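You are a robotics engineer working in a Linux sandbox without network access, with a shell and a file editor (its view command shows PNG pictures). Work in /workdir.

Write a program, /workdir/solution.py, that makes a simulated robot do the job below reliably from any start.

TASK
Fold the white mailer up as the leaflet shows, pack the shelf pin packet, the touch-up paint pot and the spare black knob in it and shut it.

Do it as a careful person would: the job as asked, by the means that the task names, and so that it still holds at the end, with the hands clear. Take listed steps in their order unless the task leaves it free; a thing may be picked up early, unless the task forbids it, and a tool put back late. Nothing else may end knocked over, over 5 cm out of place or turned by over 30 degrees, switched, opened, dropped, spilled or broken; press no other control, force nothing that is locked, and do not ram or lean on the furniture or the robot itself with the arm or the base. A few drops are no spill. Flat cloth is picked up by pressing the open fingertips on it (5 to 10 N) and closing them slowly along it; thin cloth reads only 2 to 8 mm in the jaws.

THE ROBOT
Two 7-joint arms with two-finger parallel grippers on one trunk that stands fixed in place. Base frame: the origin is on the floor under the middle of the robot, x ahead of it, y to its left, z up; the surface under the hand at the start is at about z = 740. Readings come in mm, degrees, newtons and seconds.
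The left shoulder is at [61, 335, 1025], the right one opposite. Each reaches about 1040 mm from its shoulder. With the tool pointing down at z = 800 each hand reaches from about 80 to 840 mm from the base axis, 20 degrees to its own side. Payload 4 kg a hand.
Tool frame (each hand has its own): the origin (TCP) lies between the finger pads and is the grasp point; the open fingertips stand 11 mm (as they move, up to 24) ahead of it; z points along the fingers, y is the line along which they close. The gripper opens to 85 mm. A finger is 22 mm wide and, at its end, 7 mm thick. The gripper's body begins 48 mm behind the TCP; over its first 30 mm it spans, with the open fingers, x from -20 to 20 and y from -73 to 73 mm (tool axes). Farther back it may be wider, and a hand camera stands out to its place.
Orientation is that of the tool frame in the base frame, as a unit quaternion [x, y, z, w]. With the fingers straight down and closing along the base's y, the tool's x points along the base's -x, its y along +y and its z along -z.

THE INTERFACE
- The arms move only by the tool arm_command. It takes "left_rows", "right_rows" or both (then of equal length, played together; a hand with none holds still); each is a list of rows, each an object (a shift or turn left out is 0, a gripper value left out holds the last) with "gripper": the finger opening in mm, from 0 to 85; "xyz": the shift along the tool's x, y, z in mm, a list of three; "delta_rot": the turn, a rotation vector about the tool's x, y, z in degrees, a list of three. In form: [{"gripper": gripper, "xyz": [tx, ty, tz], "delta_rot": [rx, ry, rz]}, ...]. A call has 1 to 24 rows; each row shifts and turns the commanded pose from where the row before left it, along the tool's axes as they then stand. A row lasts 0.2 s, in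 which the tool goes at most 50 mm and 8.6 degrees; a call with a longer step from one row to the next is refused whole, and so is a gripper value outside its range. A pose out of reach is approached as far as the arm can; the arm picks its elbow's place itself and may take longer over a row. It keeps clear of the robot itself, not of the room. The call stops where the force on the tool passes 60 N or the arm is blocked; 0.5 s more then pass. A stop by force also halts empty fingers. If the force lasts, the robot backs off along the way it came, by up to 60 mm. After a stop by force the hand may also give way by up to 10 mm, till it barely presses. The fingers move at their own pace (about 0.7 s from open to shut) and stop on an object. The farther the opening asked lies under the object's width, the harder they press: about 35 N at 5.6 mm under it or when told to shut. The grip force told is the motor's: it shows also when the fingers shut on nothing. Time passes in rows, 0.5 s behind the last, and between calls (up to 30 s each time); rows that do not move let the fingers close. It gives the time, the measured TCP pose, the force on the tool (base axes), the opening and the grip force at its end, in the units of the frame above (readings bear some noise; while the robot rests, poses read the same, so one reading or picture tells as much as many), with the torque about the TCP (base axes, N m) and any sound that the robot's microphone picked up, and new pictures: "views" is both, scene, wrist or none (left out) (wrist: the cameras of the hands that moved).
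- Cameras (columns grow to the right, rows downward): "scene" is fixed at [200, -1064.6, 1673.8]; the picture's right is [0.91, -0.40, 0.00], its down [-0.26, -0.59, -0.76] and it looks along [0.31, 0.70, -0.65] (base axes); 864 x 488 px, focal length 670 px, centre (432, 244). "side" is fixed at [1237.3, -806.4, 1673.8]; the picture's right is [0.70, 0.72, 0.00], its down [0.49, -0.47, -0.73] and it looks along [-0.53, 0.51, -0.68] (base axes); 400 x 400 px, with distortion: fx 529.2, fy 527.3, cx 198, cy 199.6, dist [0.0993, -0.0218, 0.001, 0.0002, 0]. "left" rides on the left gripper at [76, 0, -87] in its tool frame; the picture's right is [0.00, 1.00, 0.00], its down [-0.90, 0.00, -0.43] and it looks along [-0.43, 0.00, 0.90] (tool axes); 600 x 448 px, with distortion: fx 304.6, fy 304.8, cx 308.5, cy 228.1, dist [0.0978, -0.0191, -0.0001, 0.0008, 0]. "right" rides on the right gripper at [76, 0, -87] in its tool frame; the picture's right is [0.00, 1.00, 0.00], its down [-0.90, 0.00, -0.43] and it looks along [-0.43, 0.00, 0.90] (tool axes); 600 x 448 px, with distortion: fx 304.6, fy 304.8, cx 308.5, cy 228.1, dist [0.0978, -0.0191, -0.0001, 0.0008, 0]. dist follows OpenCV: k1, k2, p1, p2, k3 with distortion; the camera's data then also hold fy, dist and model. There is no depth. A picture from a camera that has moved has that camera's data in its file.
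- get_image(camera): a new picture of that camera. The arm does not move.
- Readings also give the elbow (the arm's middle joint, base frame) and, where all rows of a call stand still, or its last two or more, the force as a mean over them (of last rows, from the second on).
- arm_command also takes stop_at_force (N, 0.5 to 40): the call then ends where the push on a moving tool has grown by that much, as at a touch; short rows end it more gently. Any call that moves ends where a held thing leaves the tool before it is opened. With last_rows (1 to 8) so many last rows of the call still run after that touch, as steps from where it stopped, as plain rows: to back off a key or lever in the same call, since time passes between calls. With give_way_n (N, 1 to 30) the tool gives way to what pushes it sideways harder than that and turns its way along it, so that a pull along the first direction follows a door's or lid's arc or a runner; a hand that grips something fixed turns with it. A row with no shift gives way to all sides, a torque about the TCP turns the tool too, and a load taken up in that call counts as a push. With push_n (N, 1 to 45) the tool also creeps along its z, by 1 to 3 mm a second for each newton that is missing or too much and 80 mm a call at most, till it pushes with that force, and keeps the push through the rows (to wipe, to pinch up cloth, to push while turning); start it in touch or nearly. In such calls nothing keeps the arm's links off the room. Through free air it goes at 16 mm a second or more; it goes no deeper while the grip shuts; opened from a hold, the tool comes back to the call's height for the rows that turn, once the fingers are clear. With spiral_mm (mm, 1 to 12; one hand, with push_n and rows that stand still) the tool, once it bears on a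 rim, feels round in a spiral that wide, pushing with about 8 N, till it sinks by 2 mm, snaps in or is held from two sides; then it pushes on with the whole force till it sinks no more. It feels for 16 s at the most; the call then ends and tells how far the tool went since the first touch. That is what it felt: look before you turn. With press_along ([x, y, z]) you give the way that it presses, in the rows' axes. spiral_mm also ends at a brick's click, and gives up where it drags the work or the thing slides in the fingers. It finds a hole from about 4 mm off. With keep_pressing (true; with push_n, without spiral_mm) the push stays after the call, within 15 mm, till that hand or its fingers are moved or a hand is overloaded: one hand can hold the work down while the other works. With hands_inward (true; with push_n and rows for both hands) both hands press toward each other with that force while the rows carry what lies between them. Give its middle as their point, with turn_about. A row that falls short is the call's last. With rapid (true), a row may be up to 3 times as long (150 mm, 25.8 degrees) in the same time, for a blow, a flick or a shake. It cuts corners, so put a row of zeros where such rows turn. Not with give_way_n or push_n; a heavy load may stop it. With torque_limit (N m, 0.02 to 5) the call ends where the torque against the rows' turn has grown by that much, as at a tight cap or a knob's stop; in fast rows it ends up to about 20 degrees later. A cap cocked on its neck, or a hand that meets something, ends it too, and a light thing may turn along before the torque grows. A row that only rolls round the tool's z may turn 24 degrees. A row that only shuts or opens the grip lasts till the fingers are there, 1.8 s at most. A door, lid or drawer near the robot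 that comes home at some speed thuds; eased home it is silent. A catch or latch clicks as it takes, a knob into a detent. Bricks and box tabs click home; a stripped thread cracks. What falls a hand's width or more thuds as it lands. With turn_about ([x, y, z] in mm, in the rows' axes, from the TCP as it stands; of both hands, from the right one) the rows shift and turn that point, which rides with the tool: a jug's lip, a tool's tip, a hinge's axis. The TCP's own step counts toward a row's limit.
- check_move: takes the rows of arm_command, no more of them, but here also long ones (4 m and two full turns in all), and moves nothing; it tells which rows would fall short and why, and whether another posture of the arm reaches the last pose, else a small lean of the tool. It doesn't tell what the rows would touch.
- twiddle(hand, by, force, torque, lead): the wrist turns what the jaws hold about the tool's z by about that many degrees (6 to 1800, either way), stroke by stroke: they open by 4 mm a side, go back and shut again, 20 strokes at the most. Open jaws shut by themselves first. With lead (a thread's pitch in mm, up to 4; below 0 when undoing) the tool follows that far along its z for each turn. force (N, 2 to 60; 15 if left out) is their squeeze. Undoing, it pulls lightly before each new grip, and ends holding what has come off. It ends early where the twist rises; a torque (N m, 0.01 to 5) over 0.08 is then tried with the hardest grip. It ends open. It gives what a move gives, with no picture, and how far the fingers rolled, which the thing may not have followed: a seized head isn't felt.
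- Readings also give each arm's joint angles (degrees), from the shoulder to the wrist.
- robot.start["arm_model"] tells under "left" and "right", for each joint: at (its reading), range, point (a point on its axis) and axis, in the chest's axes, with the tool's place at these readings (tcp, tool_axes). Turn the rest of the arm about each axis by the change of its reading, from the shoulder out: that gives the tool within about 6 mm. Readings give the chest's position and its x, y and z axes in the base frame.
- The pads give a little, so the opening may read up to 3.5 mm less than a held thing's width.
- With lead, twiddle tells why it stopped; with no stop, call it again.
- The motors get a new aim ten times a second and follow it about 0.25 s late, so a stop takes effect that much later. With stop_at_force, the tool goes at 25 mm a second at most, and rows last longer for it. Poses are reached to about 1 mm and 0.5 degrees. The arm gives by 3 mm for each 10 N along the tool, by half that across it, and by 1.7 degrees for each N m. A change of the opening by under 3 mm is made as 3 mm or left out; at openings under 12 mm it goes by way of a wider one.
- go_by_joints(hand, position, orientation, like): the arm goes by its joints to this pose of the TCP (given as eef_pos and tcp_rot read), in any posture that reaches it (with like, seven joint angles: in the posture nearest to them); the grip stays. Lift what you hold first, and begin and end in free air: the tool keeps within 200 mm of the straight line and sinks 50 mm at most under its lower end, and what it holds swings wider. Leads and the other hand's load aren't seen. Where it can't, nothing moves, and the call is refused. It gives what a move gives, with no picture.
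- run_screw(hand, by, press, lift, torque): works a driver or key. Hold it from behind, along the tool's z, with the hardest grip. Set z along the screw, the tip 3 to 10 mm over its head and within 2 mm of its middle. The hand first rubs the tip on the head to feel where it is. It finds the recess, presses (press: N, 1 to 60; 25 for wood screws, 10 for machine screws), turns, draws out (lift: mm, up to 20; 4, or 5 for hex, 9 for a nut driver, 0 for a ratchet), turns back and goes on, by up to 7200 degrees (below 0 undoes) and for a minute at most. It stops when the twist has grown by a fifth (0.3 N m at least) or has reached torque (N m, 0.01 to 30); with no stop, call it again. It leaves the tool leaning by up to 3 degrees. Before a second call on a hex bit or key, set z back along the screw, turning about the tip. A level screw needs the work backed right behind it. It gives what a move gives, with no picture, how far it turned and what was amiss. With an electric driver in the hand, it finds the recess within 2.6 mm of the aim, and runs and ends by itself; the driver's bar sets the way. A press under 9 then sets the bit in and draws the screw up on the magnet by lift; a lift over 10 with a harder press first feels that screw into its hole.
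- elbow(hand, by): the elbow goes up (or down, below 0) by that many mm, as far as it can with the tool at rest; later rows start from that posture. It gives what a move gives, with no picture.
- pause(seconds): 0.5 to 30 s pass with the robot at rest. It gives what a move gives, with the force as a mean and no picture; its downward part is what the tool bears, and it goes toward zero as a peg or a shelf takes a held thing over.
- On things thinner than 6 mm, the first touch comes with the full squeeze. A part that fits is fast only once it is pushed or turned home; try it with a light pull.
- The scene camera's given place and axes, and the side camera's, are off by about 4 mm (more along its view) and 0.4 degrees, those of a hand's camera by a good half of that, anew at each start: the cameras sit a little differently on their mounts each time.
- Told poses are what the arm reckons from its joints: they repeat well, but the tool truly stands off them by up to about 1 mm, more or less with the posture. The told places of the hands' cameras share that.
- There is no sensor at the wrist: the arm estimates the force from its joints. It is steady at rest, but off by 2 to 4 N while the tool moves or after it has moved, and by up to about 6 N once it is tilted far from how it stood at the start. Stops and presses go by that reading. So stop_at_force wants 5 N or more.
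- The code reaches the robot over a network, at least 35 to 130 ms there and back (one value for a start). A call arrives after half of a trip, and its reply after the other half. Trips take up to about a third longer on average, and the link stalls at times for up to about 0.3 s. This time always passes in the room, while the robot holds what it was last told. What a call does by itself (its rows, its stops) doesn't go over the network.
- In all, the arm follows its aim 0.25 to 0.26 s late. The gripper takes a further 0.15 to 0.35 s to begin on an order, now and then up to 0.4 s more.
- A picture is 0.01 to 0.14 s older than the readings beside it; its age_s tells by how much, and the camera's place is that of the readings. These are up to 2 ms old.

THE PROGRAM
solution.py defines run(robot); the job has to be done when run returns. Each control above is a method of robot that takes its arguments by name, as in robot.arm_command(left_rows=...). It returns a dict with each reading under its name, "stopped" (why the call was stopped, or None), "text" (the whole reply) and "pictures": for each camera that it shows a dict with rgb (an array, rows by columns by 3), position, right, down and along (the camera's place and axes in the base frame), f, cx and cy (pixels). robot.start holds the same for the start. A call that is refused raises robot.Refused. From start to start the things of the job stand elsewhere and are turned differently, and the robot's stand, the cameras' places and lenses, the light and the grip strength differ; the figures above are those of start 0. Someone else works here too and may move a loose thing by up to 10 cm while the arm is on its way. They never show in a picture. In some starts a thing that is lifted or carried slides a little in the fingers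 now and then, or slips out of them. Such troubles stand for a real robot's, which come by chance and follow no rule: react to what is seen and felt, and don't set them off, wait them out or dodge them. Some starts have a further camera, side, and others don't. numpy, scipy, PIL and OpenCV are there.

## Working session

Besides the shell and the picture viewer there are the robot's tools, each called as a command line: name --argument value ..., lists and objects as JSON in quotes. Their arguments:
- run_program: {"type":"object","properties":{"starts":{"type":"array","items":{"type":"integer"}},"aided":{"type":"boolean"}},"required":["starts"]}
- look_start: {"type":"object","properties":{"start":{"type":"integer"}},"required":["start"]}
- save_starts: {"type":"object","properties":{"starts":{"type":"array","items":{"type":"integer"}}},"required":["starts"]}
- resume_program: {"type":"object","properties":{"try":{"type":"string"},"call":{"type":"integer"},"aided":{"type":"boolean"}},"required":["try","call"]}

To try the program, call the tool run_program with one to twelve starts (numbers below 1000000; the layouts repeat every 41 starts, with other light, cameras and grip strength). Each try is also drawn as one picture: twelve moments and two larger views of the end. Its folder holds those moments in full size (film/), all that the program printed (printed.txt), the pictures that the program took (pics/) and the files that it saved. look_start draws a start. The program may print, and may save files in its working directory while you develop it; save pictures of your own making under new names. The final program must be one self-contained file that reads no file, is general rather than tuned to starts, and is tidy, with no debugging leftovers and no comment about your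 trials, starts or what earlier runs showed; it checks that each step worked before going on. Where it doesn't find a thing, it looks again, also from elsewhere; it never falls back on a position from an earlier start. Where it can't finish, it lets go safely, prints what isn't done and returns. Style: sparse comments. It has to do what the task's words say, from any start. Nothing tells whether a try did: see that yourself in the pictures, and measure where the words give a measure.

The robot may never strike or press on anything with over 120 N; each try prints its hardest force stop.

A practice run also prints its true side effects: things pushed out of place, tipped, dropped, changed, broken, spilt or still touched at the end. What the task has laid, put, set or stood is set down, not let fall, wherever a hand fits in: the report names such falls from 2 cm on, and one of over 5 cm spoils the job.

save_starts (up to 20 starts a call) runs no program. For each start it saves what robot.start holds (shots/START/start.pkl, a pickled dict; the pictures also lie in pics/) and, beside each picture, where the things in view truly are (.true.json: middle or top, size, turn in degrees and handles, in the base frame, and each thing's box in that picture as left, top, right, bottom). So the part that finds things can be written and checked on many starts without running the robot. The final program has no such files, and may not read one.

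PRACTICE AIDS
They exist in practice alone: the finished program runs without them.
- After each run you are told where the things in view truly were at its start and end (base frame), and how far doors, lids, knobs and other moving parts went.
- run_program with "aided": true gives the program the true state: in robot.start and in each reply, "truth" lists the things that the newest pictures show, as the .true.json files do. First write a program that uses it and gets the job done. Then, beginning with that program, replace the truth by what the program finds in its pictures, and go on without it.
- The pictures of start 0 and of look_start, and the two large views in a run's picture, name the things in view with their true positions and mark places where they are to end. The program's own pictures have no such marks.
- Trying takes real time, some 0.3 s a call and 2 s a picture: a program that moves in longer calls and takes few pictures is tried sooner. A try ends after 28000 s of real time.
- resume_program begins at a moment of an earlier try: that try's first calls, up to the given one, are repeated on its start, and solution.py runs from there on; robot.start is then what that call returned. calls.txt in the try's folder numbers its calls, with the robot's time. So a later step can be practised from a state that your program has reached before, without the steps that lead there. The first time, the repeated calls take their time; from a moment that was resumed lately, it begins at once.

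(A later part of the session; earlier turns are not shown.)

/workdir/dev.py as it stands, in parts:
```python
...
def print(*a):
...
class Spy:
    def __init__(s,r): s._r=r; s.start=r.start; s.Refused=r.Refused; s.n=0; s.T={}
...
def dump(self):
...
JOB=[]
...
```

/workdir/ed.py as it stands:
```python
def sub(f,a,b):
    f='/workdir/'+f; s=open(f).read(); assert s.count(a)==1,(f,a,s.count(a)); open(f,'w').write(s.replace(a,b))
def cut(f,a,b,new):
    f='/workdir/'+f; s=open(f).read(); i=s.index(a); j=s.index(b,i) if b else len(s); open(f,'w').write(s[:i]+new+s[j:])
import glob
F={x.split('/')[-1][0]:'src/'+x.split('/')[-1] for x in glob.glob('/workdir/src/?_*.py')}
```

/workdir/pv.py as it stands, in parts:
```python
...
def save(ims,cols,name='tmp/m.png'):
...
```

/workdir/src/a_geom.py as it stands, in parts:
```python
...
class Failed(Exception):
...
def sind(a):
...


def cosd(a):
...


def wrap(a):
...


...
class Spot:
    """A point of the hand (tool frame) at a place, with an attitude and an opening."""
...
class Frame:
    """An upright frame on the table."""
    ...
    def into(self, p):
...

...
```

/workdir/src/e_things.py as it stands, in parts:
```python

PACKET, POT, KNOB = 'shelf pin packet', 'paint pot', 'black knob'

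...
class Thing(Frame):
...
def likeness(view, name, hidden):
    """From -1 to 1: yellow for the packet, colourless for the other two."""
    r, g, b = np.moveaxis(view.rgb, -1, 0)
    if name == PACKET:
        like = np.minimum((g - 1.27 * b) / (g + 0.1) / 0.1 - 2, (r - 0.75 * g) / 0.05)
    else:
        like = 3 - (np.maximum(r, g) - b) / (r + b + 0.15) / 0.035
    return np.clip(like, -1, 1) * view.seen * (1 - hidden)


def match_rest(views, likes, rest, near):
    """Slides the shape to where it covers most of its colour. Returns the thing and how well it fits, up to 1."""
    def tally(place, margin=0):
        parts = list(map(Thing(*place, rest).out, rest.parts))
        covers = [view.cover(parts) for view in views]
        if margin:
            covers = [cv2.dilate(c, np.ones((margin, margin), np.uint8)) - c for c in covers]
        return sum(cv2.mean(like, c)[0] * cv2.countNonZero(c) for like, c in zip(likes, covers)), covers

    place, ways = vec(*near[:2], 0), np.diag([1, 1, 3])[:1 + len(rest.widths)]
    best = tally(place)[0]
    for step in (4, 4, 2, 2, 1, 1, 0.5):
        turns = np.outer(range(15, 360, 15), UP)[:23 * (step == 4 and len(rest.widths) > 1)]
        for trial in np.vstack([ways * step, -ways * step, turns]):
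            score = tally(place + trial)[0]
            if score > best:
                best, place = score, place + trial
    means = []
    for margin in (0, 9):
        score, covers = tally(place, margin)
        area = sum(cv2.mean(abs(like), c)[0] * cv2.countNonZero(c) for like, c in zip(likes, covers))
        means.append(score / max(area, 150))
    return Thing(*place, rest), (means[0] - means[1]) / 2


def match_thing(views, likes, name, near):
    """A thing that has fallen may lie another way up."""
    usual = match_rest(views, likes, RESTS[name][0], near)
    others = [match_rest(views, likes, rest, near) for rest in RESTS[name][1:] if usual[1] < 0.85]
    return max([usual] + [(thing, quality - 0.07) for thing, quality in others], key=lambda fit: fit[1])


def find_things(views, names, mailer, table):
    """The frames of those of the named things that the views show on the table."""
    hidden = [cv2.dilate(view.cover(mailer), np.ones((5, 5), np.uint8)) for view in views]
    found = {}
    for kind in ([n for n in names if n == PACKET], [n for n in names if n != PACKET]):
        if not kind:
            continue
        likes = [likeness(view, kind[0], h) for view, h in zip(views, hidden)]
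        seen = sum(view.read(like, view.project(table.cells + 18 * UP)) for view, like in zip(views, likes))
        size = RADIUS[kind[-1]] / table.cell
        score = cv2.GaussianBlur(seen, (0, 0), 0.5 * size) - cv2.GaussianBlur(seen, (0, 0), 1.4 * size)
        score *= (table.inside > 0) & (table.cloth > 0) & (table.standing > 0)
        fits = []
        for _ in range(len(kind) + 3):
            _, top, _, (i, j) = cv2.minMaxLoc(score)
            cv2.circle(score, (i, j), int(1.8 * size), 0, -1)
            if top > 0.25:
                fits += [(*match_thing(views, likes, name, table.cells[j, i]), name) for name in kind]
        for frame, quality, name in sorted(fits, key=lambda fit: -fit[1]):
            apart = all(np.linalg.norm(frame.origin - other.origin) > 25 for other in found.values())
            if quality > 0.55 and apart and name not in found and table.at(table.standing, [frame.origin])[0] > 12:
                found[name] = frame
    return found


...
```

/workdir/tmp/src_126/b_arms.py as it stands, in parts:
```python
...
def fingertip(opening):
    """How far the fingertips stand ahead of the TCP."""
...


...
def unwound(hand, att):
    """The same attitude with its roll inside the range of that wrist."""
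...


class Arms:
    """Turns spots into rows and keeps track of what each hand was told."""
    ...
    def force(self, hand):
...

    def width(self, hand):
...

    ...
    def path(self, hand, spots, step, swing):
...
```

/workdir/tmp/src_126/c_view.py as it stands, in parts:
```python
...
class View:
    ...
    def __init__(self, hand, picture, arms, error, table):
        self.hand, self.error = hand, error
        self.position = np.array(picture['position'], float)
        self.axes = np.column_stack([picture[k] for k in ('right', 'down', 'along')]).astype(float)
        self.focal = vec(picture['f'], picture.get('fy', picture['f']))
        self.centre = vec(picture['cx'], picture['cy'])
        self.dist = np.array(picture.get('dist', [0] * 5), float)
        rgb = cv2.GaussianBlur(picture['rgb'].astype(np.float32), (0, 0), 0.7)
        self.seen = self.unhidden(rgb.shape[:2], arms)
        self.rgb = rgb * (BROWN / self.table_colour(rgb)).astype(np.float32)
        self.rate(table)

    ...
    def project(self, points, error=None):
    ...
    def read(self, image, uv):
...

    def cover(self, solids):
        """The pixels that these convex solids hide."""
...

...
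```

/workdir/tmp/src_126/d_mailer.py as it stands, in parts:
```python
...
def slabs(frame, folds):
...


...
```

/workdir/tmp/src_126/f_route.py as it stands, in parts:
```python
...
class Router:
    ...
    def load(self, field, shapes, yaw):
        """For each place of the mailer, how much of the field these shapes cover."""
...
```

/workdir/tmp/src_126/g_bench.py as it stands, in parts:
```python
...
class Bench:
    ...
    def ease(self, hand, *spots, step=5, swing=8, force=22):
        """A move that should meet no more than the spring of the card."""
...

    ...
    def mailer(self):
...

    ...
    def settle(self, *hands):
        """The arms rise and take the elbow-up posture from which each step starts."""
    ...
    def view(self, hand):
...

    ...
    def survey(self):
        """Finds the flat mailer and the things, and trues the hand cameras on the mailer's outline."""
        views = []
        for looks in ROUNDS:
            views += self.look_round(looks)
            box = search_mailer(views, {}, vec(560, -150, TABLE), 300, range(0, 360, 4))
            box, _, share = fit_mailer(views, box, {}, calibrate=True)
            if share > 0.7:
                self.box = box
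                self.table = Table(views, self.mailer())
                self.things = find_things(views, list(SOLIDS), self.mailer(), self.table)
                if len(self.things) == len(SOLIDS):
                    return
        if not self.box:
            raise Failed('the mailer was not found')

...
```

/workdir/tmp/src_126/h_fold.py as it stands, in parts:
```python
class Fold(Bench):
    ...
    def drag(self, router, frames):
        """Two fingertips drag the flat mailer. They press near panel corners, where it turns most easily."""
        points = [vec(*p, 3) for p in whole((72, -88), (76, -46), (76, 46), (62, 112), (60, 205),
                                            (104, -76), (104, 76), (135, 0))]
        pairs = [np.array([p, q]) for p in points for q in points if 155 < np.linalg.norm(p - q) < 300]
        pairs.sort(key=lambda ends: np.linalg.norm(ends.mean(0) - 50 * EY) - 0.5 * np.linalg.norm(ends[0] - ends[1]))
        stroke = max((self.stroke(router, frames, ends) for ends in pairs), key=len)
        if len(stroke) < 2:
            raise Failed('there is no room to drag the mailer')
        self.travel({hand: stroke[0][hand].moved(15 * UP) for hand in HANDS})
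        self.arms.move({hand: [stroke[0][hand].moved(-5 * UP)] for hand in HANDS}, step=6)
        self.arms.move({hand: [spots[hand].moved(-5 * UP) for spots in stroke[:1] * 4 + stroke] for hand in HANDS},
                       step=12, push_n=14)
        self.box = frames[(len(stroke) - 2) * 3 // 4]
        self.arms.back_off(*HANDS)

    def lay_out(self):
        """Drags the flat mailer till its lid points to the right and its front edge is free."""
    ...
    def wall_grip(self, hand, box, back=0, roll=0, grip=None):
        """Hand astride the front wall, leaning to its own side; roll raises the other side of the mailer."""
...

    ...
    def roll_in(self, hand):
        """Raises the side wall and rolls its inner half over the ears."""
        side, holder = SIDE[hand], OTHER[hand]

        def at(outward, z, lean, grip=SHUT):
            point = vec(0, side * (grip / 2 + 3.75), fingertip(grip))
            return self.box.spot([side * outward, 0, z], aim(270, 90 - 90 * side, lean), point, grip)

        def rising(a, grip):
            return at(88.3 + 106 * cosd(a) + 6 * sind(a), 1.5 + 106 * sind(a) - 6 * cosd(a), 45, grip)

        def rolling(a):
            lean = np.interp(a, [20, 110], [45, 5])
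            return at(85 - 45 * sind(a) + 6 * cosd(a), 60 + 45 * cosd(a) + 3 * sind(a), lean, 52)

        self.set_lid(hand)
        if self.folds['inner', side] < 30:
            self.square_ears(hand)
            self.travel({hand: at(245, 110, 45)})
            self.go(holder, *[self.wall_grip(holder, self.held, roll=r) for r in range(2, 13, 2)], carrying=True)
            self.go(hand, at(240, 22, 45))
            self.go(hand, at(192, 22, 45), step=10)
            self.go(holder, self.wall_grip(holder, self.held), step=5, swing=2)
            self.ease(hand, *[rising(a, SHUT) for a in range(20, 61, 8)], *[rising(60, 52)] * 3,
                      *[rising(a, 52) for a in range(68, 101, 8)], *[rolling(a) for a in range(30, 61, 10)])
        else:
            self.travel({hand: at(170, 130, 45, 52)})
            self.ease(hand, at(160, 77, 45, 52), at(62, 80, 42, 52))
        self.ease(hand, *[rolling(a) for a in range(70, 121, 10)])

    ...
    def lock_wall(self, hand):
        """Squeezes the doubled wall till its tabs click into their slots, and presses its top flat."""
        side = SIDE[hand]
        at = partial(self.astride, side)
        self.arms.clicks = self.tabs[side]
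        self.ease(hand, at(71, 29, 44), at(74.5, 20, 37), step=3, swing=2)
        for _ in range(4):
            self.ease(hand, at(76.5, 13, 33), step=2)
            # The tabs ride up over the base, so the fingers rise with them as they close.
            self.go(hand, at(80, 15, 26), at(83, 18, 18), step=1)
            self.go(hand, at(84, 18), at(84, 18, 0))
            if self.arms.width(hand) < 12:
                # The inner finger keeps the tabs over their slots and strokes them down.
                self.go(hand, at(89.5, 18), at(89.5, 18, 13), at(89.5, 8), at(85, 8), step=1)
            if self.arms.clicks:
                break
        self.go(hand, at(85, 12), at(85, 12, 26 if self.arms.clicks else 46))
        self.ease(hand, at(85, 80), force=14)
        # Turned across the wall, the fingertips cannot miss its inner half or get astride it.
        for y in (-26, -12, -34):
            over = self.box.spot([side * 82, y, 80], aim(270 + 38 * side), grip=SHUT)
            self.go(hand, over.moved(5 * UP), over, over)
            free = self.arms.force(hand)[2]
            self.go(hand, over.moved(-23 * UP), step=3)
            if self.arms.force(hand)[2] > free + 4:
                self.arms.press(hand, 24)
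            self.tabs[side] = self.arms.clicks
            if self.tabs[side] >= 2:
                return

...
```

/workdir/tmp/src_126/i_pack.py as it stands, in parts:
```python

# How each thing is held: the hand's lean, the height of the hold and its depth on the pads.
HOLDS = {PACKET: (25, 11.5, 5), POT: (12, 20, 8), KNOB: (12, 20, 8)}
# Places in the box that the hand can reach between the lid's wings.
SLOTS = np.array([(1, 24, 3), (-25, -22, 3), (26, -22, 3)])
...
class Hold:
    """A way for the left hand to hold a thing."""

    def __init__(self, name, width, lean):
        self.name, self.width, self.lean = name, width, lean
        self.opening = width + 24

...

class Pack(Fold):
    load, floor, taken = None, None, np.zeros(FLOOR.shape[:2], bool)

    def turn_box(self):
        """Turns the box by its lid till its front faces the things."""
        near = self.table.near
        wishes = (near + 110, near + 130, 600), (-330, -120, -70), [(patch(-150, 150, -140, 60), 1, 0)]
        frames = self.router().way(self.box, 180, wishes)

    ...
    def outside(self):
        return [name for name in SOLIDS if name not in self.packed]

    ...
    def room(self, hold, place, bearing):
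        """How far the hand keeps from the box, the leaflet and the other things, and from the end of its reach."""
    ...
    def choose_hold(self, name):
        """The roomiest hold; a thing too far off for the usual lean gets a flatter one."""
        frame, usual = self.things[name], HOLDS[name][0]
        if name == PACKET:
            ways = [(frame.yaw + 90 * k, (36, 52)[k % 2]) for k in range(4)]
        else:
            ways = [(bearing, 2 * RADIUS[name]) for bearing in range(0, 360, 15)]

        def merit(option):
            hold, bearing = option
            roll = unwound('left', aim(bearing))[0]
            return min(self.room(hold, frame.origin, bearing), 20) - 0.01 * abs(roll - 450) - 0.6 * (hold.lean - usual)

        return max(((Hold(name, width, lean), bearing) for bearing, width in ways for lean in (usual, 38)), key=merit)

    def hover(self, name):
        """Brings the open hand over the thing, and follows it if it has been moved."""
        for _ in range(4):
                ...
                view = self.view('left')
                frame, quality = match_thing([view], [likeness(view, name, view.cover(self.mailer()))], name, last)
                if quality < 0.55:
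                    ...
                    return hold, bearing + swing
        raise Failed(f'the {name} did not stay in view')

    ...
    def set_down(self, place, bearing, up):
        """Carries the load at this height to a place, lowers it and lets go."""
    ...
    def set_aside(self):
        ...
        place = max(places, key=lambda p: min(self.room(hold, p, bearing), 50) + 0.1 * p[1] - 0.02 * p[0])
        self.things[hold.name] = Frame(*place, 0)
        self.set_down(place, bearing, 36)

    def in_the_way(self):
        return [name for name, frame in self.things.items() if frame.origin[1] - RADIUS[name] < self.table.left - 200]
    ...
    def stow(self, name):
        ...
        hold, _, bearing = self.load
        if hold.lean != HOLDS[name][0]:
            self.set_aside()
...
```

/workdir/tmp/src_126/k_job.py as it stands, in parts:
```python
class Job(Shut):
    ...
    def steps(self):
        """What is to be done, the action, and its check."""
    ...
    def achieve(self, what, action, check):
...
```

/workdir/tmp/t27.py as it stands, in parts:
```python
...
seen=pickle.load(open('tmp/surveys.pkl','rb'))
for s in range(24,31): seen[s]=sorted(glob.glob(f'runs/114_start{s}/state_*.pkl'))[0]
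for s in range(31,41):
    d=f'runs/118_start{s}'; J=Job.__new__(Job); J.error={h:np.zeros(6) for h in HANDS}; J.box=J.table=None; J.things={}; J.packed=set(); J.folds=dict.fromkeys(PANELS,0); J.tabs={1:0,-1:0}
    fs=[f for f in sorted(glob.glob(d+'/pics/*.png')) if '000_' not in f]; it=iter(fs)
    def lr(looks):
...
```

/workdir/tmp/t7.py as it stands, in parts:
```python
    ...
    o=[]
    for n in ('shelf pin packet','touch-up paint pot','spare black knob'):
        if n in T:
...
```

```bash
cd /workdir && ./R - <<'E'
from ed import *
cut(F['e'],"    place, ways = vec(*near[:2], 0)","            score = tally(place + trial)",'''    oblong = len(rest.widths) > 1
    place, ways = vec(*near[:2], 0), np.diag([1, 1, 3])[:2 + oblong]
    for step in (4, 4, 2, 2, 1, 1, 0.5):
        if oblong and step == 4:
            place = max((place + yaw * UP for yaw in range(0, 360, 15)), key=lambda p: tally(p)[0])
        best = tally(place)[0]
        for trial in np.vstack([ways, -ways]) * step:
''')
sub(F['g'],"list(SOLIDS)","list(RESTS)"); sub(F['g'],"len(SOLIDS)","len(RESTS)"); sub(F['k'],"in SOLIDS","in RESTS"); sub(F['i'],"in SOLIDS","in RESTS")
sub(F['i'],"""# How each thing is held: the hand's lean, the height of the hold and its depth on the pads.
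HOLDS = {PACKET: (25, 11.5, 5), POT: (12, 20, 8), KNOB: (12, 20, 8)}
""","")
cut(F['i'],"    def __init__(self, name, width, lean):","class Pack",'''    def __init__(self, name, rest, width, lean):
        self.name, self.rest, self.width, self.lean = name, rest, width, lean
        self.opening = width + 24

    def spot(self, place, bearing, up=0, grip=None):
        point = vec(0, 0, fingertip(self.width) - self.rest.depth)
        return Spot(place + (self.rest.height + up) * UP, aim(bearing, bearing, self.lean), point, grip)


''')
cut(F['i'],"        frame, usual = self.things[name], HOLDS","    def hover(",'''        thing = self.things[name]
        rest = thing.rest
        if len(rest.widths) > 1:
            ways = [(thing.yaw + 90 * k, rest.widths[k % 2]) for k in range(4)]
        else:
            ways = [(bearing, rest.widths[0]) for bearing in range(0, 360, 15)]

        def merit(option):
            hold, bearing = option
            roll = unwound('left', aim(bearing))[0]
            return min(self.room(hold, thing.origin, bearing), 20) - 0.01 * abs(roll - 450) - 0.6 * hold.lean

        return max(((Hold(name, rest, width, lean), bearing) for bearing, width in ways for lean in (rest.lean, 38)),
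                   key=merit)

''')
cut(F['i'],"                frame, quality = match_thing(","        raise Failed(f'the {name} did not stay",'''                likes = [likeness(view, name, view.cover(self.mailer()))]
                thing, quality = match_thing([view], likes, name, last.origin)
                if quality < 0.55:
                    break
                self.things[name] = thing
                swing = wrap(2 * (thing.yaw - last.yaw)) / 2
                if thing.rest is last.rest and np.linalg.norm(thing.origin - last.origin) < 8 and abs(swing) < 10:
                    return hold, bearing + swing
''')
sub(F['i'],"""        self.things[hold.name] = Frame(*place, 0)
        self.set_down(place, bearing, 36)
""","""        self.set_down(place, bearing, 36)
        self.things[hold.name].origin = place
""")
sub(F['i'],"if hold.lean != HOLDS[name][0]:","if hold.lean != hold.rest.lean:")
sub(F['h'],"            self.go(holder, self.wall_grip(holder, self.held), step=5, swing=2)\n","""            # Card that has slid in the fingers meets the table early.
            self.ease(holder, self.wall_grip(holder, self.held), swing=2, force=12)
""")
sub(F['h'],"""            if self.arms.width(hand) < 12:
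""","""            if self.arms.width(hand) < 7:
                raise Failed('the wall is not doubled')
            if self.arms.width(hand) < 12:
""")
E
cat > tmp/t29.py <<'E'
import dev,pickle,builtins,glob,json,sys,time
from dev import *
sys.path.insert(0,'tmp'); from t24 import load
P=builtins.print
d='runs/126_start33'; S=pickle.load(open(d+'/state_426.pkl','rb'))
for ns in (['473_left'],['476_left'],['479_left'],['482_left'],['485_left'],['479_left','482_left'],['473_left','476_left']):
    V=[load(d,n,S) for n in ns]; M=slabs(S['box'],S['folds']); t=time.time()
    r=find_things(V,[KNOB],M,S['table']); t=time.time()-t
    likes=[likeness(v,KNOB,v.cover(M)) for v in V]
    P(ns,{k:(f.origin[:2].round(),f.yaw%360,[x is f.rest for x in RESTS[k]].index(True)) for k,f in r.items()},[round(match_rest(V,likes,x,vec(616,106))[1],2) for x in RESTS[KNOB]+RESTS[POT]],round(t,1))
E
./R tmp/t29.py; grep -h "W#" runs/*/log.txt | sort | uniq -c | sort -k3 | tail -30 | awk '{print $3}' | sort | uniq -c
```

```text
['473_left'] {} [0.42, 0.52, 0.43, 0.25, 0.3] 0.2
['476_left'] {} [0.43, 0.6, 0.47, 0.27, 0.29] 0.2
['479_left'] {'black knob': (array([618., 105.]), np.float64(237.0), 1)} [0.46, 0.64, 0.51, 0.29, 0.31] 0.2
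['482_left'] {} [0.43, 0.58, 0.45, 0.27, 0.3] 0.2
['485_left'] {} [0.41, 0.58, 0.45, 0.26, 0.29] 0.2
['479_left', '482_left'] {} [0.45, 0.56, 0.48, 0.28, 0.29] 0.3
['473_left', '476_left'] {} [0.42, 0.47, 0.44, 0.25, 0.28] 0.3
      3 [3.2]
      1 [3.6]
      7 [9.2]
      1 [9.6]
```

```bash
cd /workdir && cat > tmp/t30.py <<'E'
import dev,pickle,builtins,glob,json,sys,time
from dev import *
from PIL import Image
sys.path.insert(0,'tmp'); from t24 import load
P=builtins.print
d='runs/126_start33'; S=pickle.load(open(d+'/state_426.pkl','rb')); out=[]
for n,at,k,w in (('473_left',(616,106),1,4),('479_left',(616,106),1,4),('482_left',(616,106),1,4),('485_left',(616,106),1,4),('455_left',(682,165),0,54)):
    v=load(d,n,S,w); like=likeness(v,KNOB,0*v.seen); th,q=match_rest([v],[like],RESTS[KNOB][k],vec(*at))
    c=v.cover(list(map(th.out,th.rest.parts))); u=v.project(th.origin+12*UP).astype(int); sl=np.s_[max(u[1]-35,0):max(u[1]-35,0)+70,u[0]-35:u[0]+35]
    a=np.clip(v.rgb[sl]*255,0,255); b=np.stack([(like[sl]+1)*127,(like[sl]+1)*127,c[sl]*255],-1)
    out.append(np.vstack([a,b])); P(n,q,th.origin,v.rgb[u[1],u[0]]*100)
Image.fromarray(np.hstack(out).astype(np.uint8)).resize((1400,560),0).save('tmp/m.png')
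E
./R tmp/t30.py
```

```text
473_left 0.521675504655445 [612. 106. 740.] [7.2 6.8 7. ]
479_left 0.6360921290191666 [617.5 106.  740. ] [16.3 16.3 18.3]
482_left 0.578180711987851 [613. 105. 740.] [8.3 7.7 7.9]
485_left 0.5792792324066064 [618. 104. 740.] [11.5 10.7 11.2]
455_left 0.7843044492942176 [682.5 165.  740. ] [23.4 23.  24.6]
```

View /workdir/tmp/m.png

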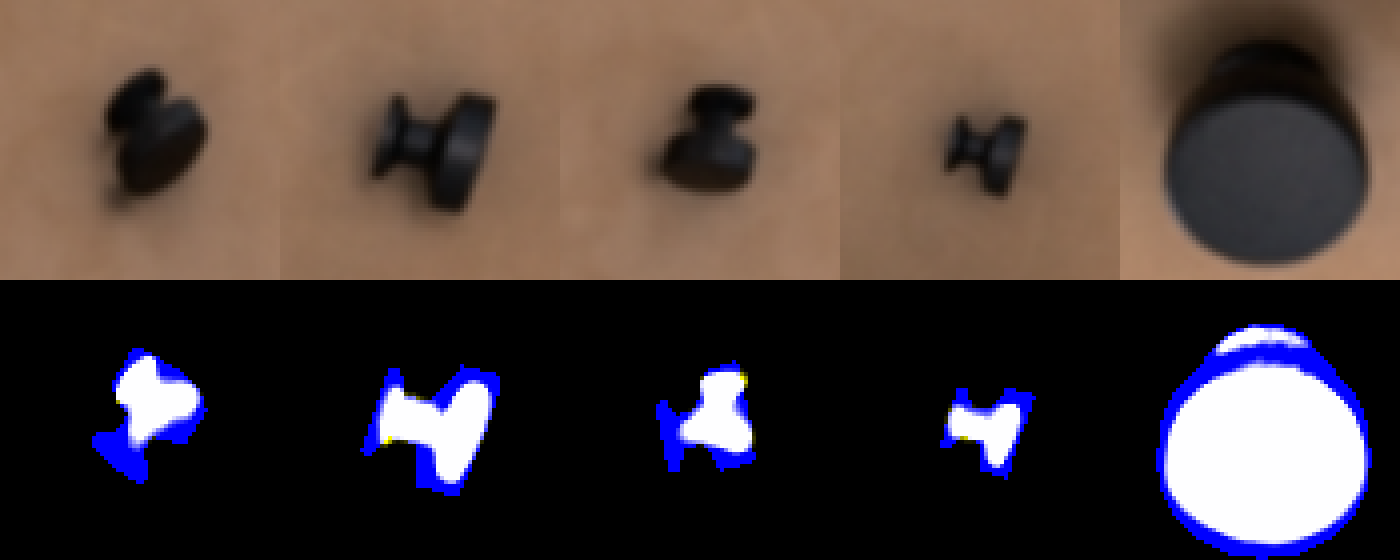

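```bash
cd /workdir && cat > tmp/t31.py <<'E'
import dev,pickle,builtins,glob,json,sys,time,os
from dev import *
from multiprocessing import Pool
sys.path.insert(0,'tmp'); from t24 import load
P=builtins.print; cv2.setNumThreads(1)
old=dev.likeness
def mk(th):
    def f(view,name,hidden):
        like=old(view,name,hidden)
        if name==PACKET or th is None: return like
        r=view.rgb[...,0]; bg=np.minimum(cv2.morphologyEx(r,cv2.MORPH_CLOSE,np.ones((75,75),np.uint8)),BROWN[0])
        return np.maximum(like,np.clip((th-r/(bg+0.01))/0.08,-1,1)*view.seen*(1-hidden)).astype(np.float32)
    return f
TRUE={PACKET:'shelf pin packet',POT:'touch-up paint pot',KNOB:'spare black knob'}
def one(d):
    reads=sorted(glob.glob(d+'/read_*.pkl')); pics=sorted(os.path.basename(f)[:-4] for f in glob.glob(d+'/pics/*.png')); pics=[p for p in pics if not p.startswith('000')]
    S0=pickle.load(open(sorted(glob.glob(d+'/state_*.pkl'))[0],'rb'))
    cases=[('survey',[load(d,n,S0) for n in pics[:4]],S0,{k:f.origin for k,f in S0['things'].items()})]
    k=-1
    for p in pics:
        if 'scene' in p: k+=1; S=None
        if 'left' in p and 0<=k<len(reads):
            if S is None: S=pickle.load(open(reads[k].replace('read_','state_'),'rb')); T=pickle.load(open(reads[k],'rb'))['T']
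            if S['floor'] is not None if 'floor' in S else abs(wrap(S['box'].yaw-180))<15 and S['folds']['wing',-1]>70:
                z=json.load(open(f'{d}/pics/{p}.json'))['position'][2]-740
                if z>380 : continue
                out={n:vec(*T[TRUE[n]]['centre']) for n in RESTS if TRUE[n] in T and np.abs(S['box'].into(T[TRUE[n]]['centre'])[:2]).max()>90}
                if out: cases.append(('close' if z<280 else 'seek',[load(d,p,S,56 if z<280 else 4)],S,out))
    res=[]
    for th in (None,0.45,0.55):
        dev.likeness=mk(th)
        for tag,V,S,true in cases:
            M=slabs(S['box'],S['folds']); log=[]; mt=match_thing
            def m(views,likes,name,near):
                r=mt(views,likes,name,near); log.append((name,r)); return r
            dev.match_thing=m; found=find_things(V,[n for n in (POT,KNOB) if n in true],M,S['table']); dev.match_thing=mt
            for name,(t,q) in log:
                dist={n:np.hypot(*(t.origin-p)[:2]) for n,p in true.items()}; n=min(dist,key=dist.get)
                res.append((th,tag,name,n if dist[n]<25 else 'junk',q,[x is t.rest for x in RESTS[name]].index(True),dist[n],found.get(name) is t,d))
    return res
R=sum(Pool(4).map(one,sorted(glob.glob('runs/11[467]_start*'))),[])
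pickle.dump(R,open('tmp/t31.pkl','wb'))
for th in (None,0.45,0.55):
    for tag in ('survey','seek','close'):
        for name in (POT,KNOB):
            line=f'{th} {tag} {name[:5]}:'
            for is_ in (POT,KNOB,'junk'):
                r=[x for x in R if x[:4]==(th,tag,name,is_)]
                if r: line+=f' | {is_[:5]} n{len(r)} q'+str((np.percentile([x[4] for x in r],[0,10,50,100])*100).round().astype(int))+f' odd{sum(x[5]>0 for x in r)} taken{sum(x[7] for x in r)}'+(f' d{np.percentile([x[6] for x in r],90):.1f}' if is_==name else '')
            P(line)
E
time ./R tmp/t31.py
```

```text
None survey paint: | paint n28 q[65 90 92 97] odd0 taken27 d0.8 | black n26 q[41 42 46 53] odd4 taken0 | junk n106 q[ 5 13 19 37] odd12 taken0
None survey black: | paint n28 q[47 51 57 66] odd2 taken0 | black n26 q[67 70 73 78] odd0 taken26 d1.9 | junk n106 q[ 0  6 13 50] odd49 taken0
None seek paint: | paint n72 q[62 85 96 99] odd1 taken60 d3.2 | black n61 q[23 44 51 96] odd25 taken1 | junk n227 q[ 0 17 34 85] odd60 taken0
None seek black: | paint n72 q[35 41 47 99] odd10 taken2 | black n99 q[46 68 83 97] odd24 taken91 d4.3 | junk n341 q[ 0 10 26 79] odd153 taken6
None close paint: | paint n81 q[20 49 81 99] odd12 taken49 d10.5 | black n50 q[25 34 46 80] odd32 taken0 | junk n220 q[-4 13 27 91] odd104 taken4
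None close black: | paint n82 q[13 25 48 75] odd29 taken1 | black n88 q[19 51 77 93] odd4 taken65 d6.8 | junk n333 q[ 0 11 27 87] odd184 taken8
0.45 survey paint: | paint n28 q[65 91 93 97] odd0 taken27 d1.0 | black n27 q[53 54 58 67] odd9 taken0 | junk n105 q[ 5 13 19 36] odd8 taken0
0.45 survey black: | paint n28 q[43 50 57 65] odd2 taken0 | black n27 q[85 86 90 95] odd0 taken27 d3.2 | junk n105 q[ 0  6 14 50] odd50 taken0
0.45 seek paint: | paint n74 q[67 91 97 99] odd0 taken60 d2.7 | black n63 q[54 58 64 93] odd28 taken2 | junk n223 q[ 0 17 34 88] odd55 taken0
0.45 seek black: | paint n74 q[23 36 45 99] odd10 taken2 | black n101 q[57 86 92 98] odd2 taken97 d3.2 | junk n337 q[ 0 10 26 78] odd147 taken2
0.45 close paint: | paint n93 q[28 47 84 99] odd15 taken50 d10.5 | black n55 q[34 52 63 84] odd40 taken0 | junk n209 q[ 6 14 30 92] odd93 taken9
0.45 close black: | paint n94 q[ 7 16 33 75] odd30 taken0 | black n94 q[33 62 89 97] odd10 taken72 d7.9 | junk n321 q[ 0 11 29 84] odd186 taken14
0.55 survey paint: | paint n27 q[64 92 94 98] odd1 taken26 d1.4 | black n26 q[57 59 63 73] odd10 taken0 | junk n107 q[ 5 13 18 36] odd5 taken0
0.55 survey black: | paint n27 q[31 43 50 63] odd6 taken0 | black n26 q[88 89 91 96] odd0 taken26 d3.2 | junk n107 q[ 0  4 11 50] odd52 taken0
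0.55 seek paint: | paint n76 q[53 85 95 99] odd1 taken62 d3.1 | black n64 q[59 61 69 96] odd25 taken0 | junk n220 q[ 0 17 33 86] odd63 taken0
0.55 seek black: | paint n76 q[20 31 41 99] odd9 taken0 | black n102 q[58 80 95 99] odd3 taken99 d3.6 | junk n334 q[ 0 10 25 76] odd148 taken2
0.55 close paint: | paint n102 q[23 52 75 98] odd22 taken44 d12.7 | black n56 q[34 55 66 85] odd37 taken0 | junk n191 q[ 6 13 29 91] odd86 taken15
0.55 close black: | paint n101 q[ 0 10 25 72] odd39 taken0 | black n96 q[33 61 78 98] odd17 taken73 d9.5 | junk n309 q[ 0 11 28 85] odd189 taken10
real	2m56.666s
user	5m44.635s
sys	0m3.547s
```

```bash
cd /workdir && python - <<'E'
s=open('tmp/t31.py').read()
i=s.index("    res=[]"); 
s=s[:i]+'''    res=[]
    for tag,V,S,true in cases:
        if tag!='close': continue
        v=V[0]; M=slabs(S['box'],S['folds'])
        for n,p in true.items():
            uv=v.project(p)
            if n==PACKET or abs(uv[0]-305)>25 or not 130<uv[1]<240: continue
            for th in TH:
                like=mk(th)(v,n,v.cover(M)); t,q=match_thing([v],[like],n,p+vec(2,-2,0))
                res.append((th,n,q,[x is t.rest for x in RESTS[n]].index(True),np.hypot(*(t.origin-p)[:2]),d))
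    return res
TH=(None,0.3,0.35,0.4,0.45)
R=sum(Pool(4).map(one,sorted(glob.glob('runs/11[4567]_start*'))),[])
for n in (POT,KNOB):
    for th in TH:
        r=[x for x in R if x[:2]==(th,n)]
        P(n,th,len(r),(np.percentile([x[2] for x in r],[0,10,50,100])*100).round(),'odd',sum(x[3]>0 for x in r),'d',np.percentile([x[4] for x in r],[50,90,100]))
d='runs/126_start33'; S=pickle.load(open(d+'/state_426.pkl','rb'))
for ns in (['473_left'],['476_left'],['479_left'],['482_left'],['485_left'],['479_left','482_left'],['473_left','476_left']):
    V=[load(d,n,S) for n in ns]; M=slabs(S['box'],S['folds']); out=[]
    for th in TH:
        likes=[mk(th)(v,KNOB,v.cover(M)) for v in V]; f=[match_rest(V,likes,x,vec(616,106)) for x in RESTS[KNOB]]
        out.append(f'{f[0][1]:.2f}/{f[1][1]:.2f}@{f[1][0].yaw%360:.0f}')
    P(ns,*out)
'''
open('tmp/t32.py','w').write(s)
E
time ./R tmp/t32.py
```

```text
multiprocessing.pool.RemoteTraceback: 
"""
Traceback (most recent call last):
  File "/workdir/tmp/t32.py", line 17, in one
    S0=pickle.load(open(sorted(glob.glob(d+'/state_*.pkl'))[0],'rb'))
                        ~~~~~~~~~~~~~~~~~~~~~~~~~~~~~~~~~~~^^^
IndexError: list index out of range
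"""

The above exception was the direct cause of the following exception:

Traceback (most recent call last):
  File "/workdir/tmp/t32.py", line 41, in <module>
    R=sum(Pool(4).map(one,sorted(glob.glob('runs/11[4567]_start*'))),[])
          ~~~~~~~~~~~^^^^^^^^^^^^^^^^^^^^^^^^^^^^^^^^^^^^^^^^^^^^^^^
IndexError: list index out of range

real	0m37.182s
user	1m10.048s
sys	0m2.594s
```

```bash
cd /workdir && sed -i 's/11\[4567\]_start/11[467]_start/' tmp/t32.py && time ./R tmp/t32.py
```

```text
paint pot None 34 [75. 81. 85. 97.] odd 0 d [1.1 1.8 2.2]
paint pot 0.3 34 [83. 87. 91. 97.] odd 0 d [1.1 1.8 2.2]
paint pot 0.35 34 [84. 88. 92. 97.] odd 0 d [1.1 1.9 2.9]
paint pot 0.4 34 [86. 89. 93. 97.] odd 0 d [1.1 1.9 2.9]
paint pot 0.45 34 [84. 87. 92. 97.] odd 0 d [1.1 2.2 3.2]
black knob None 38 [54. 70. 77. 87.] odd 3 d [1.1 2.7 6.7]
black knob 0.3 38 [86. 88. 92. 95.] odd 4 d [1.3 2.1 3. ]
black knob 0.35 38 [88. 90. 93. 95.] odd 4 d [1.6 2.2 3. ]
black knob 0.4 38 [87. 90. 94. 96.] odd 4 d [1.8 2.6 4. ]
black knob 0.45 38 [82. 84. 93. 95.] odd 4 d [2.1 3.1 4. ]
['473_left'] 0.42/0.52@345 0.80/0.81@230 0.82/0.83@225 0.84/0.86@228 0.85/0.88@228
['476_left'] 0.43/0.60@236 0.54/0.73@231 0.58/0.77@225 0.62/0.79@231 0.66/0.81@231
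['479_left'] 0.46/0.64@225 0.58/0.79@226 0.61/0.81@226 0.64/0.82@228 0.67/0.84@225
['482_left'] 0.43/0.58@346 0.74/0.77@228 0.77/0.80@234 0.79/0.83@228 0.81/0.86@226
['485_left'] 0.41/0.58@225 0.53/0.73@225 0.56/0.76@225 0.60/0.80@225 0.64/0.84@225
['479_left', '482_left'] 0.45/0.56@231 0.62/0.78@226 0.64/0.81@226 0.66/0.83@226 0.67/0.85@226
['473_left', '476_left'] 0.42/0.47@254 0.66/0.77@224 0.68/0.81@226 0.70/0.83@226 0.71/0.85@225
real	0m41.408s
user	1m17.184s
sys	0m2.465s
```

```bash
cd /workdir && ./R - <<'E'
from ed import *
sub(F['e'],'''    """From -1 to 1: yellow for the packet, colourless for the other two."""''','''    """From -1 to 1: yellow for the packet; colourless, or darker than any shadow, for the other two."""''')
sub(F['e'],"""        like = 3 - (np.maximum(r, g) - b) / (r + b + 0.15) / 0.035
""","""        around = np.minimum(cv2.morphologyEx(r, cv2.MORPH_CLOSE, np.ones((75, 75), np.uint8)), BROWN[0]) + 0.01
        like = np.maximum(3 - (np.maximum(r, g) - b) / (r + b + 0.15) / 0.035, (0.35 - r / around) / 0.08)
""")
E
sed -i 's/^TH=.*/TH=(None,)/; s/^for n in (POT,KNOB):/P([x for x in R if x[3]>0])\nfor n in (POT,KNOB):/' tmp/t32.py; ./R tmp/t32.py | head -4; grep -l "left the tool" runs/11[467]*/log.txt | xargs grep -H "While.*left the tool" | cut -c1-120
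```

```text
[(None, 'black knob', 0.8802016381993476, 1, np.float64(1.4142135623730951), 'runs/116_start6'), (None, 'black knob', 0.8757133750394555, 1, np.float64(1.8027756377319946), 'runs/116_start6'), (None, 'black knob', 0.8764634673974321, 1, np.float64(2.23606797749979), 'runs/116_start6'), (None, 'black knob', 0.8823023589787169, 1, np.float64(1.8027756377319946), 'runs/116_start6')]
paint pot None 34 [84. 88. 92. 97.] odd 0 d [1.1 1.9 2.9]
black knob None 38 [88. 90. 93. 95.] odd 4 d [1.6 2.2 3. ]
['473_left'] 0.82/0.83@225
runs/114_start19/log.txt:While trying to pack the shelf pin packet: stopped in row 5 (left hand): the held thing left th
runs/116_start6/log.txt:While trying to pack the black knob: stopped in row 11 (left hand): the held thing left the tool
runs/117_start428/log.txt:While trying to pack the black knob: stopped in row 4 (left hand): the held thing left the too
runs/117_start46/log.txt:While trying to pack the shelf pin packet: stopped in row 5 (left hand): the held thing left th
```

```bash
cd /workdir && ./D "dev.AIDED=1; dev.watch(); dev.drive(robot,10,'126_start33/state_426')"; sed -n 424,428p runs/126_start33/calls.txt
```

```text
424 1024.1 s pause
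425 1024.2 s get_image
426 1024.3 s get_image
427 1025.9 s go_by_joints
428 1030.2 s arm_command
```

resume_program --try "126_start33" --call 426 --aided true

```text
start 33: the program ran to its end; ended at 1173 s after 66 calls; force stops 0; side effects: none; picture: runs/127_start33/film.png
truly, at the start (base frame, mm): white mailer middle [518.0, -203.0, 742.0], turned -135.0 degrees; shelf pin packet middle [682.0, 18.0, 750.0], turned -165.0 degrees; white mailer inside top [521.0, -206.0, 744.0], turned -135.0 degrees; touch-up paint pot middle [531.0, 161.0, 755.0], turned 120.0 degrees; spare black knob middle [682.0, 165.0, 752.0], turned 179.0 degrees; white mailer right outer wall middle [435.0, -287.0, 742.0], turned to -0.2 degrees (shut 90.0, open 0.0); white mailer right wall top middle [412.0, -310.0, 743.0], turned to -0.0 degrees (shut 90.0, open 0.0); white mailer right back ear middle [501.0, -341.0, 743.0], turned to -0.0 degrees (shut 90.0, open 0.0); white mailer back wall middle [579.0, -264.0, 742.0], turned to 0.3 degrees (shut 90.0, open 0.0); white mailer right front ear middle [381.0, -221.0, 742.0], turned to -0.0 degrees (shut 90.0, open 0.0); white mailer right inner wall middle [389.0, -333.0, 743.0], turned to -0.0 degrees (shut 90.0, open 0.0); white mailer front wall middle [458.0, -143.0, 742.0], turned to 0.1 degrees (shut 90.0, open 0.0); white mailer right lid wing middle [570.0, -394.0, 743.0], turned to 0.1 degrees (shut 90.0, open 0.0); white mailer lid middle [639.0, -323.0, 743.0], turned to 0.0 degrees (shut 90.0, open 0.0); white mailer left outer wall middle [602.0, -120.0, 742.0], turned to 0.3 degrees (shut 90.0, open 0.0); white mailer left back ear middle [656.0, -185.0, 742.0], turned to 0.0 degrees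 (shut 90.0, open 0.0)
truly, at the end (base frame, mm): white mailer middle [509.0, -53.0, 741.0], turned -180.0 degrees; shelf pin packet middle [509.0, -76.0, 753.0], turned 0.0 degrees; white mailer inside top [509.0, -57.0, 743.0], turned -180.0 degrees; touch-up paint pot middle [536.0, -32.0, 758.0], turned 119.0 degrees; spare black knob middle [483.0, -36.0, 757.0], turned 170.0 degrees; green cloth middle [577.0, -548.0, 741.0], its own corners [[414.0, -736.0, 741.0], [720.0, -737.0, 741.0], [727.0, -374.0, 741.0], [429.0, -372.0, 741.0]], 100% lying open; filler tub middle [505.0, -797.0, 761.0], turned -90.0 degrees; stain bottle middle [593.0, -797.0, 773.0], turned -90.0 degrees; roller sleeve middle [675.0, -797.0, 778.0], turned 90.0 degrees
truly, parts that move: white mailer right outer wall turns from 90 (shut) to 0 (open) degrees: -0.2 at the start, -0.8 to 90.5 on the way, 89.5 at the end; white mailer right wall top turns from 90 (shut) to 0 (open) degrees: -0 at the start, -0.1 to 99.1 on the way, 91.7 at the end; white mailer right back ear turns from 90 (shut) to 0 (open) degrees: -0 at the start, -49.9 to 166 on the way, 89.5 at the end; white mailer back wall turns from 90 (shut) to 0 (open) degrees: 0.3 at the start, -0.1 to 153.6 on the way, 90.9 at the end; white mailer right front ear turns from 90 (shut) to 0 (open) degrees: -0 at the start, -45.7 to 156.1 on the way, 89.5 at the end; white mailer right inner wall turns from 90 (shut) to 0 (open) degrees: -0 at the start, -0 to 109.3 on the way, 87.7 at the end; white mailer front wall turns from 90 (shut) to 0 (open) degrees: 0.1 at the start, 0 to 151.2 on the way, 89.5 at the end; white mailer right lid wing turns from 90 (shut) to 0 (open) degrees: 0.1 at the start, -15.2 to 165 on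 the way, 96.9 at the end
```

```bash
cd /workdir && cat runs/127_start33/log.txt | cut -c1-200; ./M -c 3 -s 0.8 'runs/127_start33/pics/4[7-9]*_left.png'
```

```text
   MOVED black knob 88 [615.5 108. ]
#453 look_inside 511,-140,180 q1.00 | err [-0.3 -1.3 -0.3] fw=90 Lbe=90 Lfe=90 Liw=89 Llidwing=95 Low=90 Lwt=91 Rfe=90 Riw=88 Rlidwing=98 Rwt=92
    changed 1371
#488 stands 509,-52,-180 q0.96 lid=90 | err [-0.2  1.   0.1] bw=91 lid=92 Rbe=90 Row=90
DONE 490
#492 end box [509.0, -53.0, 741.0] -180.0  
END w+=97 w-=95
3 (1440, 358)
```

View /workdir/tmp/m.png

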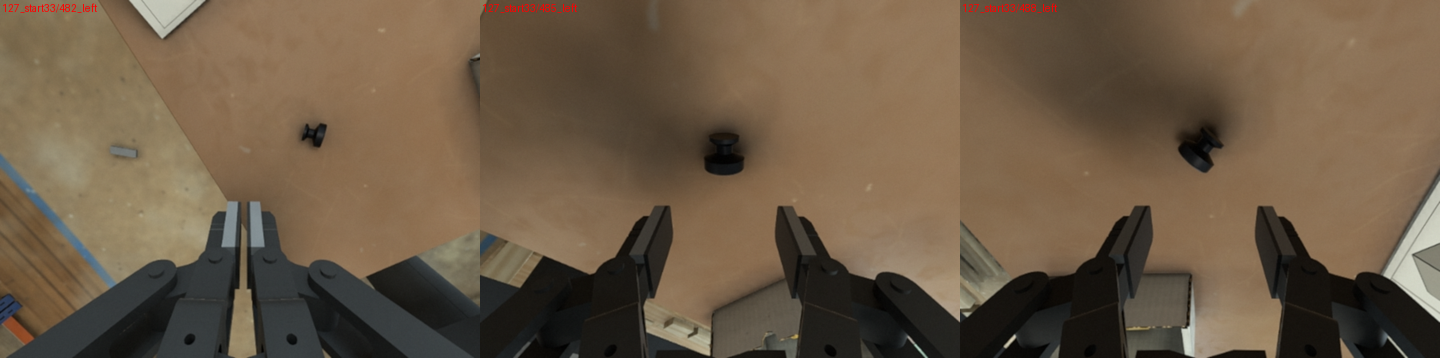

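```bash
cd /workdir && ./R - <<'E'
from ed import *
cut(F['e'],"def match_thing(","def find_things(",'''def match_thing(views, likes, name, near, likely):
    """A thing that has fallen may lie another way up than is likely."""
    first = match_rest(views, likes, likely, near)
    others = [match_rest(views, likes, rest, near) for rest in RESTS[name] if rest is not likely and first[1] < 0.85]
    return max([first] + [(thing, quality - 0.07) for thing, quality in others], key=lambda fit: fit[1])


''')
sub(F['e'],"name, table.cells[j, i]), name)","name, table.cells[j, i], RESTS[name][0]), name)")
sub(F['i'],"name, last.origin)","name, last.origin, last.rest)")
sub(F['h'],"step=12, push_n=14)","step=12, push_n=14, press_along=[sind(24), 0, cosd(24)])")
E
cat >> dev.py <<'E'
def drag_log():
    m0=Arms.move
    def _t(self,ways,*a,**k):
        r=m0(self,ways,*a,**k)
        if 'push_n' in k and len(ways)==2: print('   D#%d'%self.robot.n,len(ways['left']),*[f'{h[0]} F{self.force(h).round().astype(int)} went{(ways[h][-1].at-ways[h][0].at)[:2].round().astype(int)}' for h in HANDS])
        return r
    Arms.move=_t
def lay(robot):
    robot=Spy(robot); J=Job(robot); JOB.append(J)
    try: J.settle(*HANDS); J.survey(); J.achieve(*next(J.steps())); J.lay_out(); print('DONE')
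    except Exception: print(traceback.format_exc()[-400:])
E
./D "dev.AIDED=1; dev.watch(); dev.drag_log(); dev.lay(robot)"; for d in runs/11[467]_* runs/126*; do echo -n "$(basename $d):$(grep -c lay_out $d/log.txt) "; done
```

```text
114_start19:1 114_start23:3 114_start24:3 114_start25:4 114_start26:1 114_start27:2 114_start28:1 114_start29:3 114_start30:3 116_start1:2 116_start10:2 116_start15:4 116_start2:0 116_start22:3 116_start3:4 116_start30:3 116_start4:3 116_start6:2 116_start7:2 116_start9:3 117_start131:1 117_start175:3 117_start217:3 117_start259:2 117_start301:3 117_start344:2 117_start386:1 117_start428:3 117_start46:2 117_start471:2 117_start513:3 117_start82:2 126_start31:1 126_start33:2 126_start37:2 126_start39:3 
```

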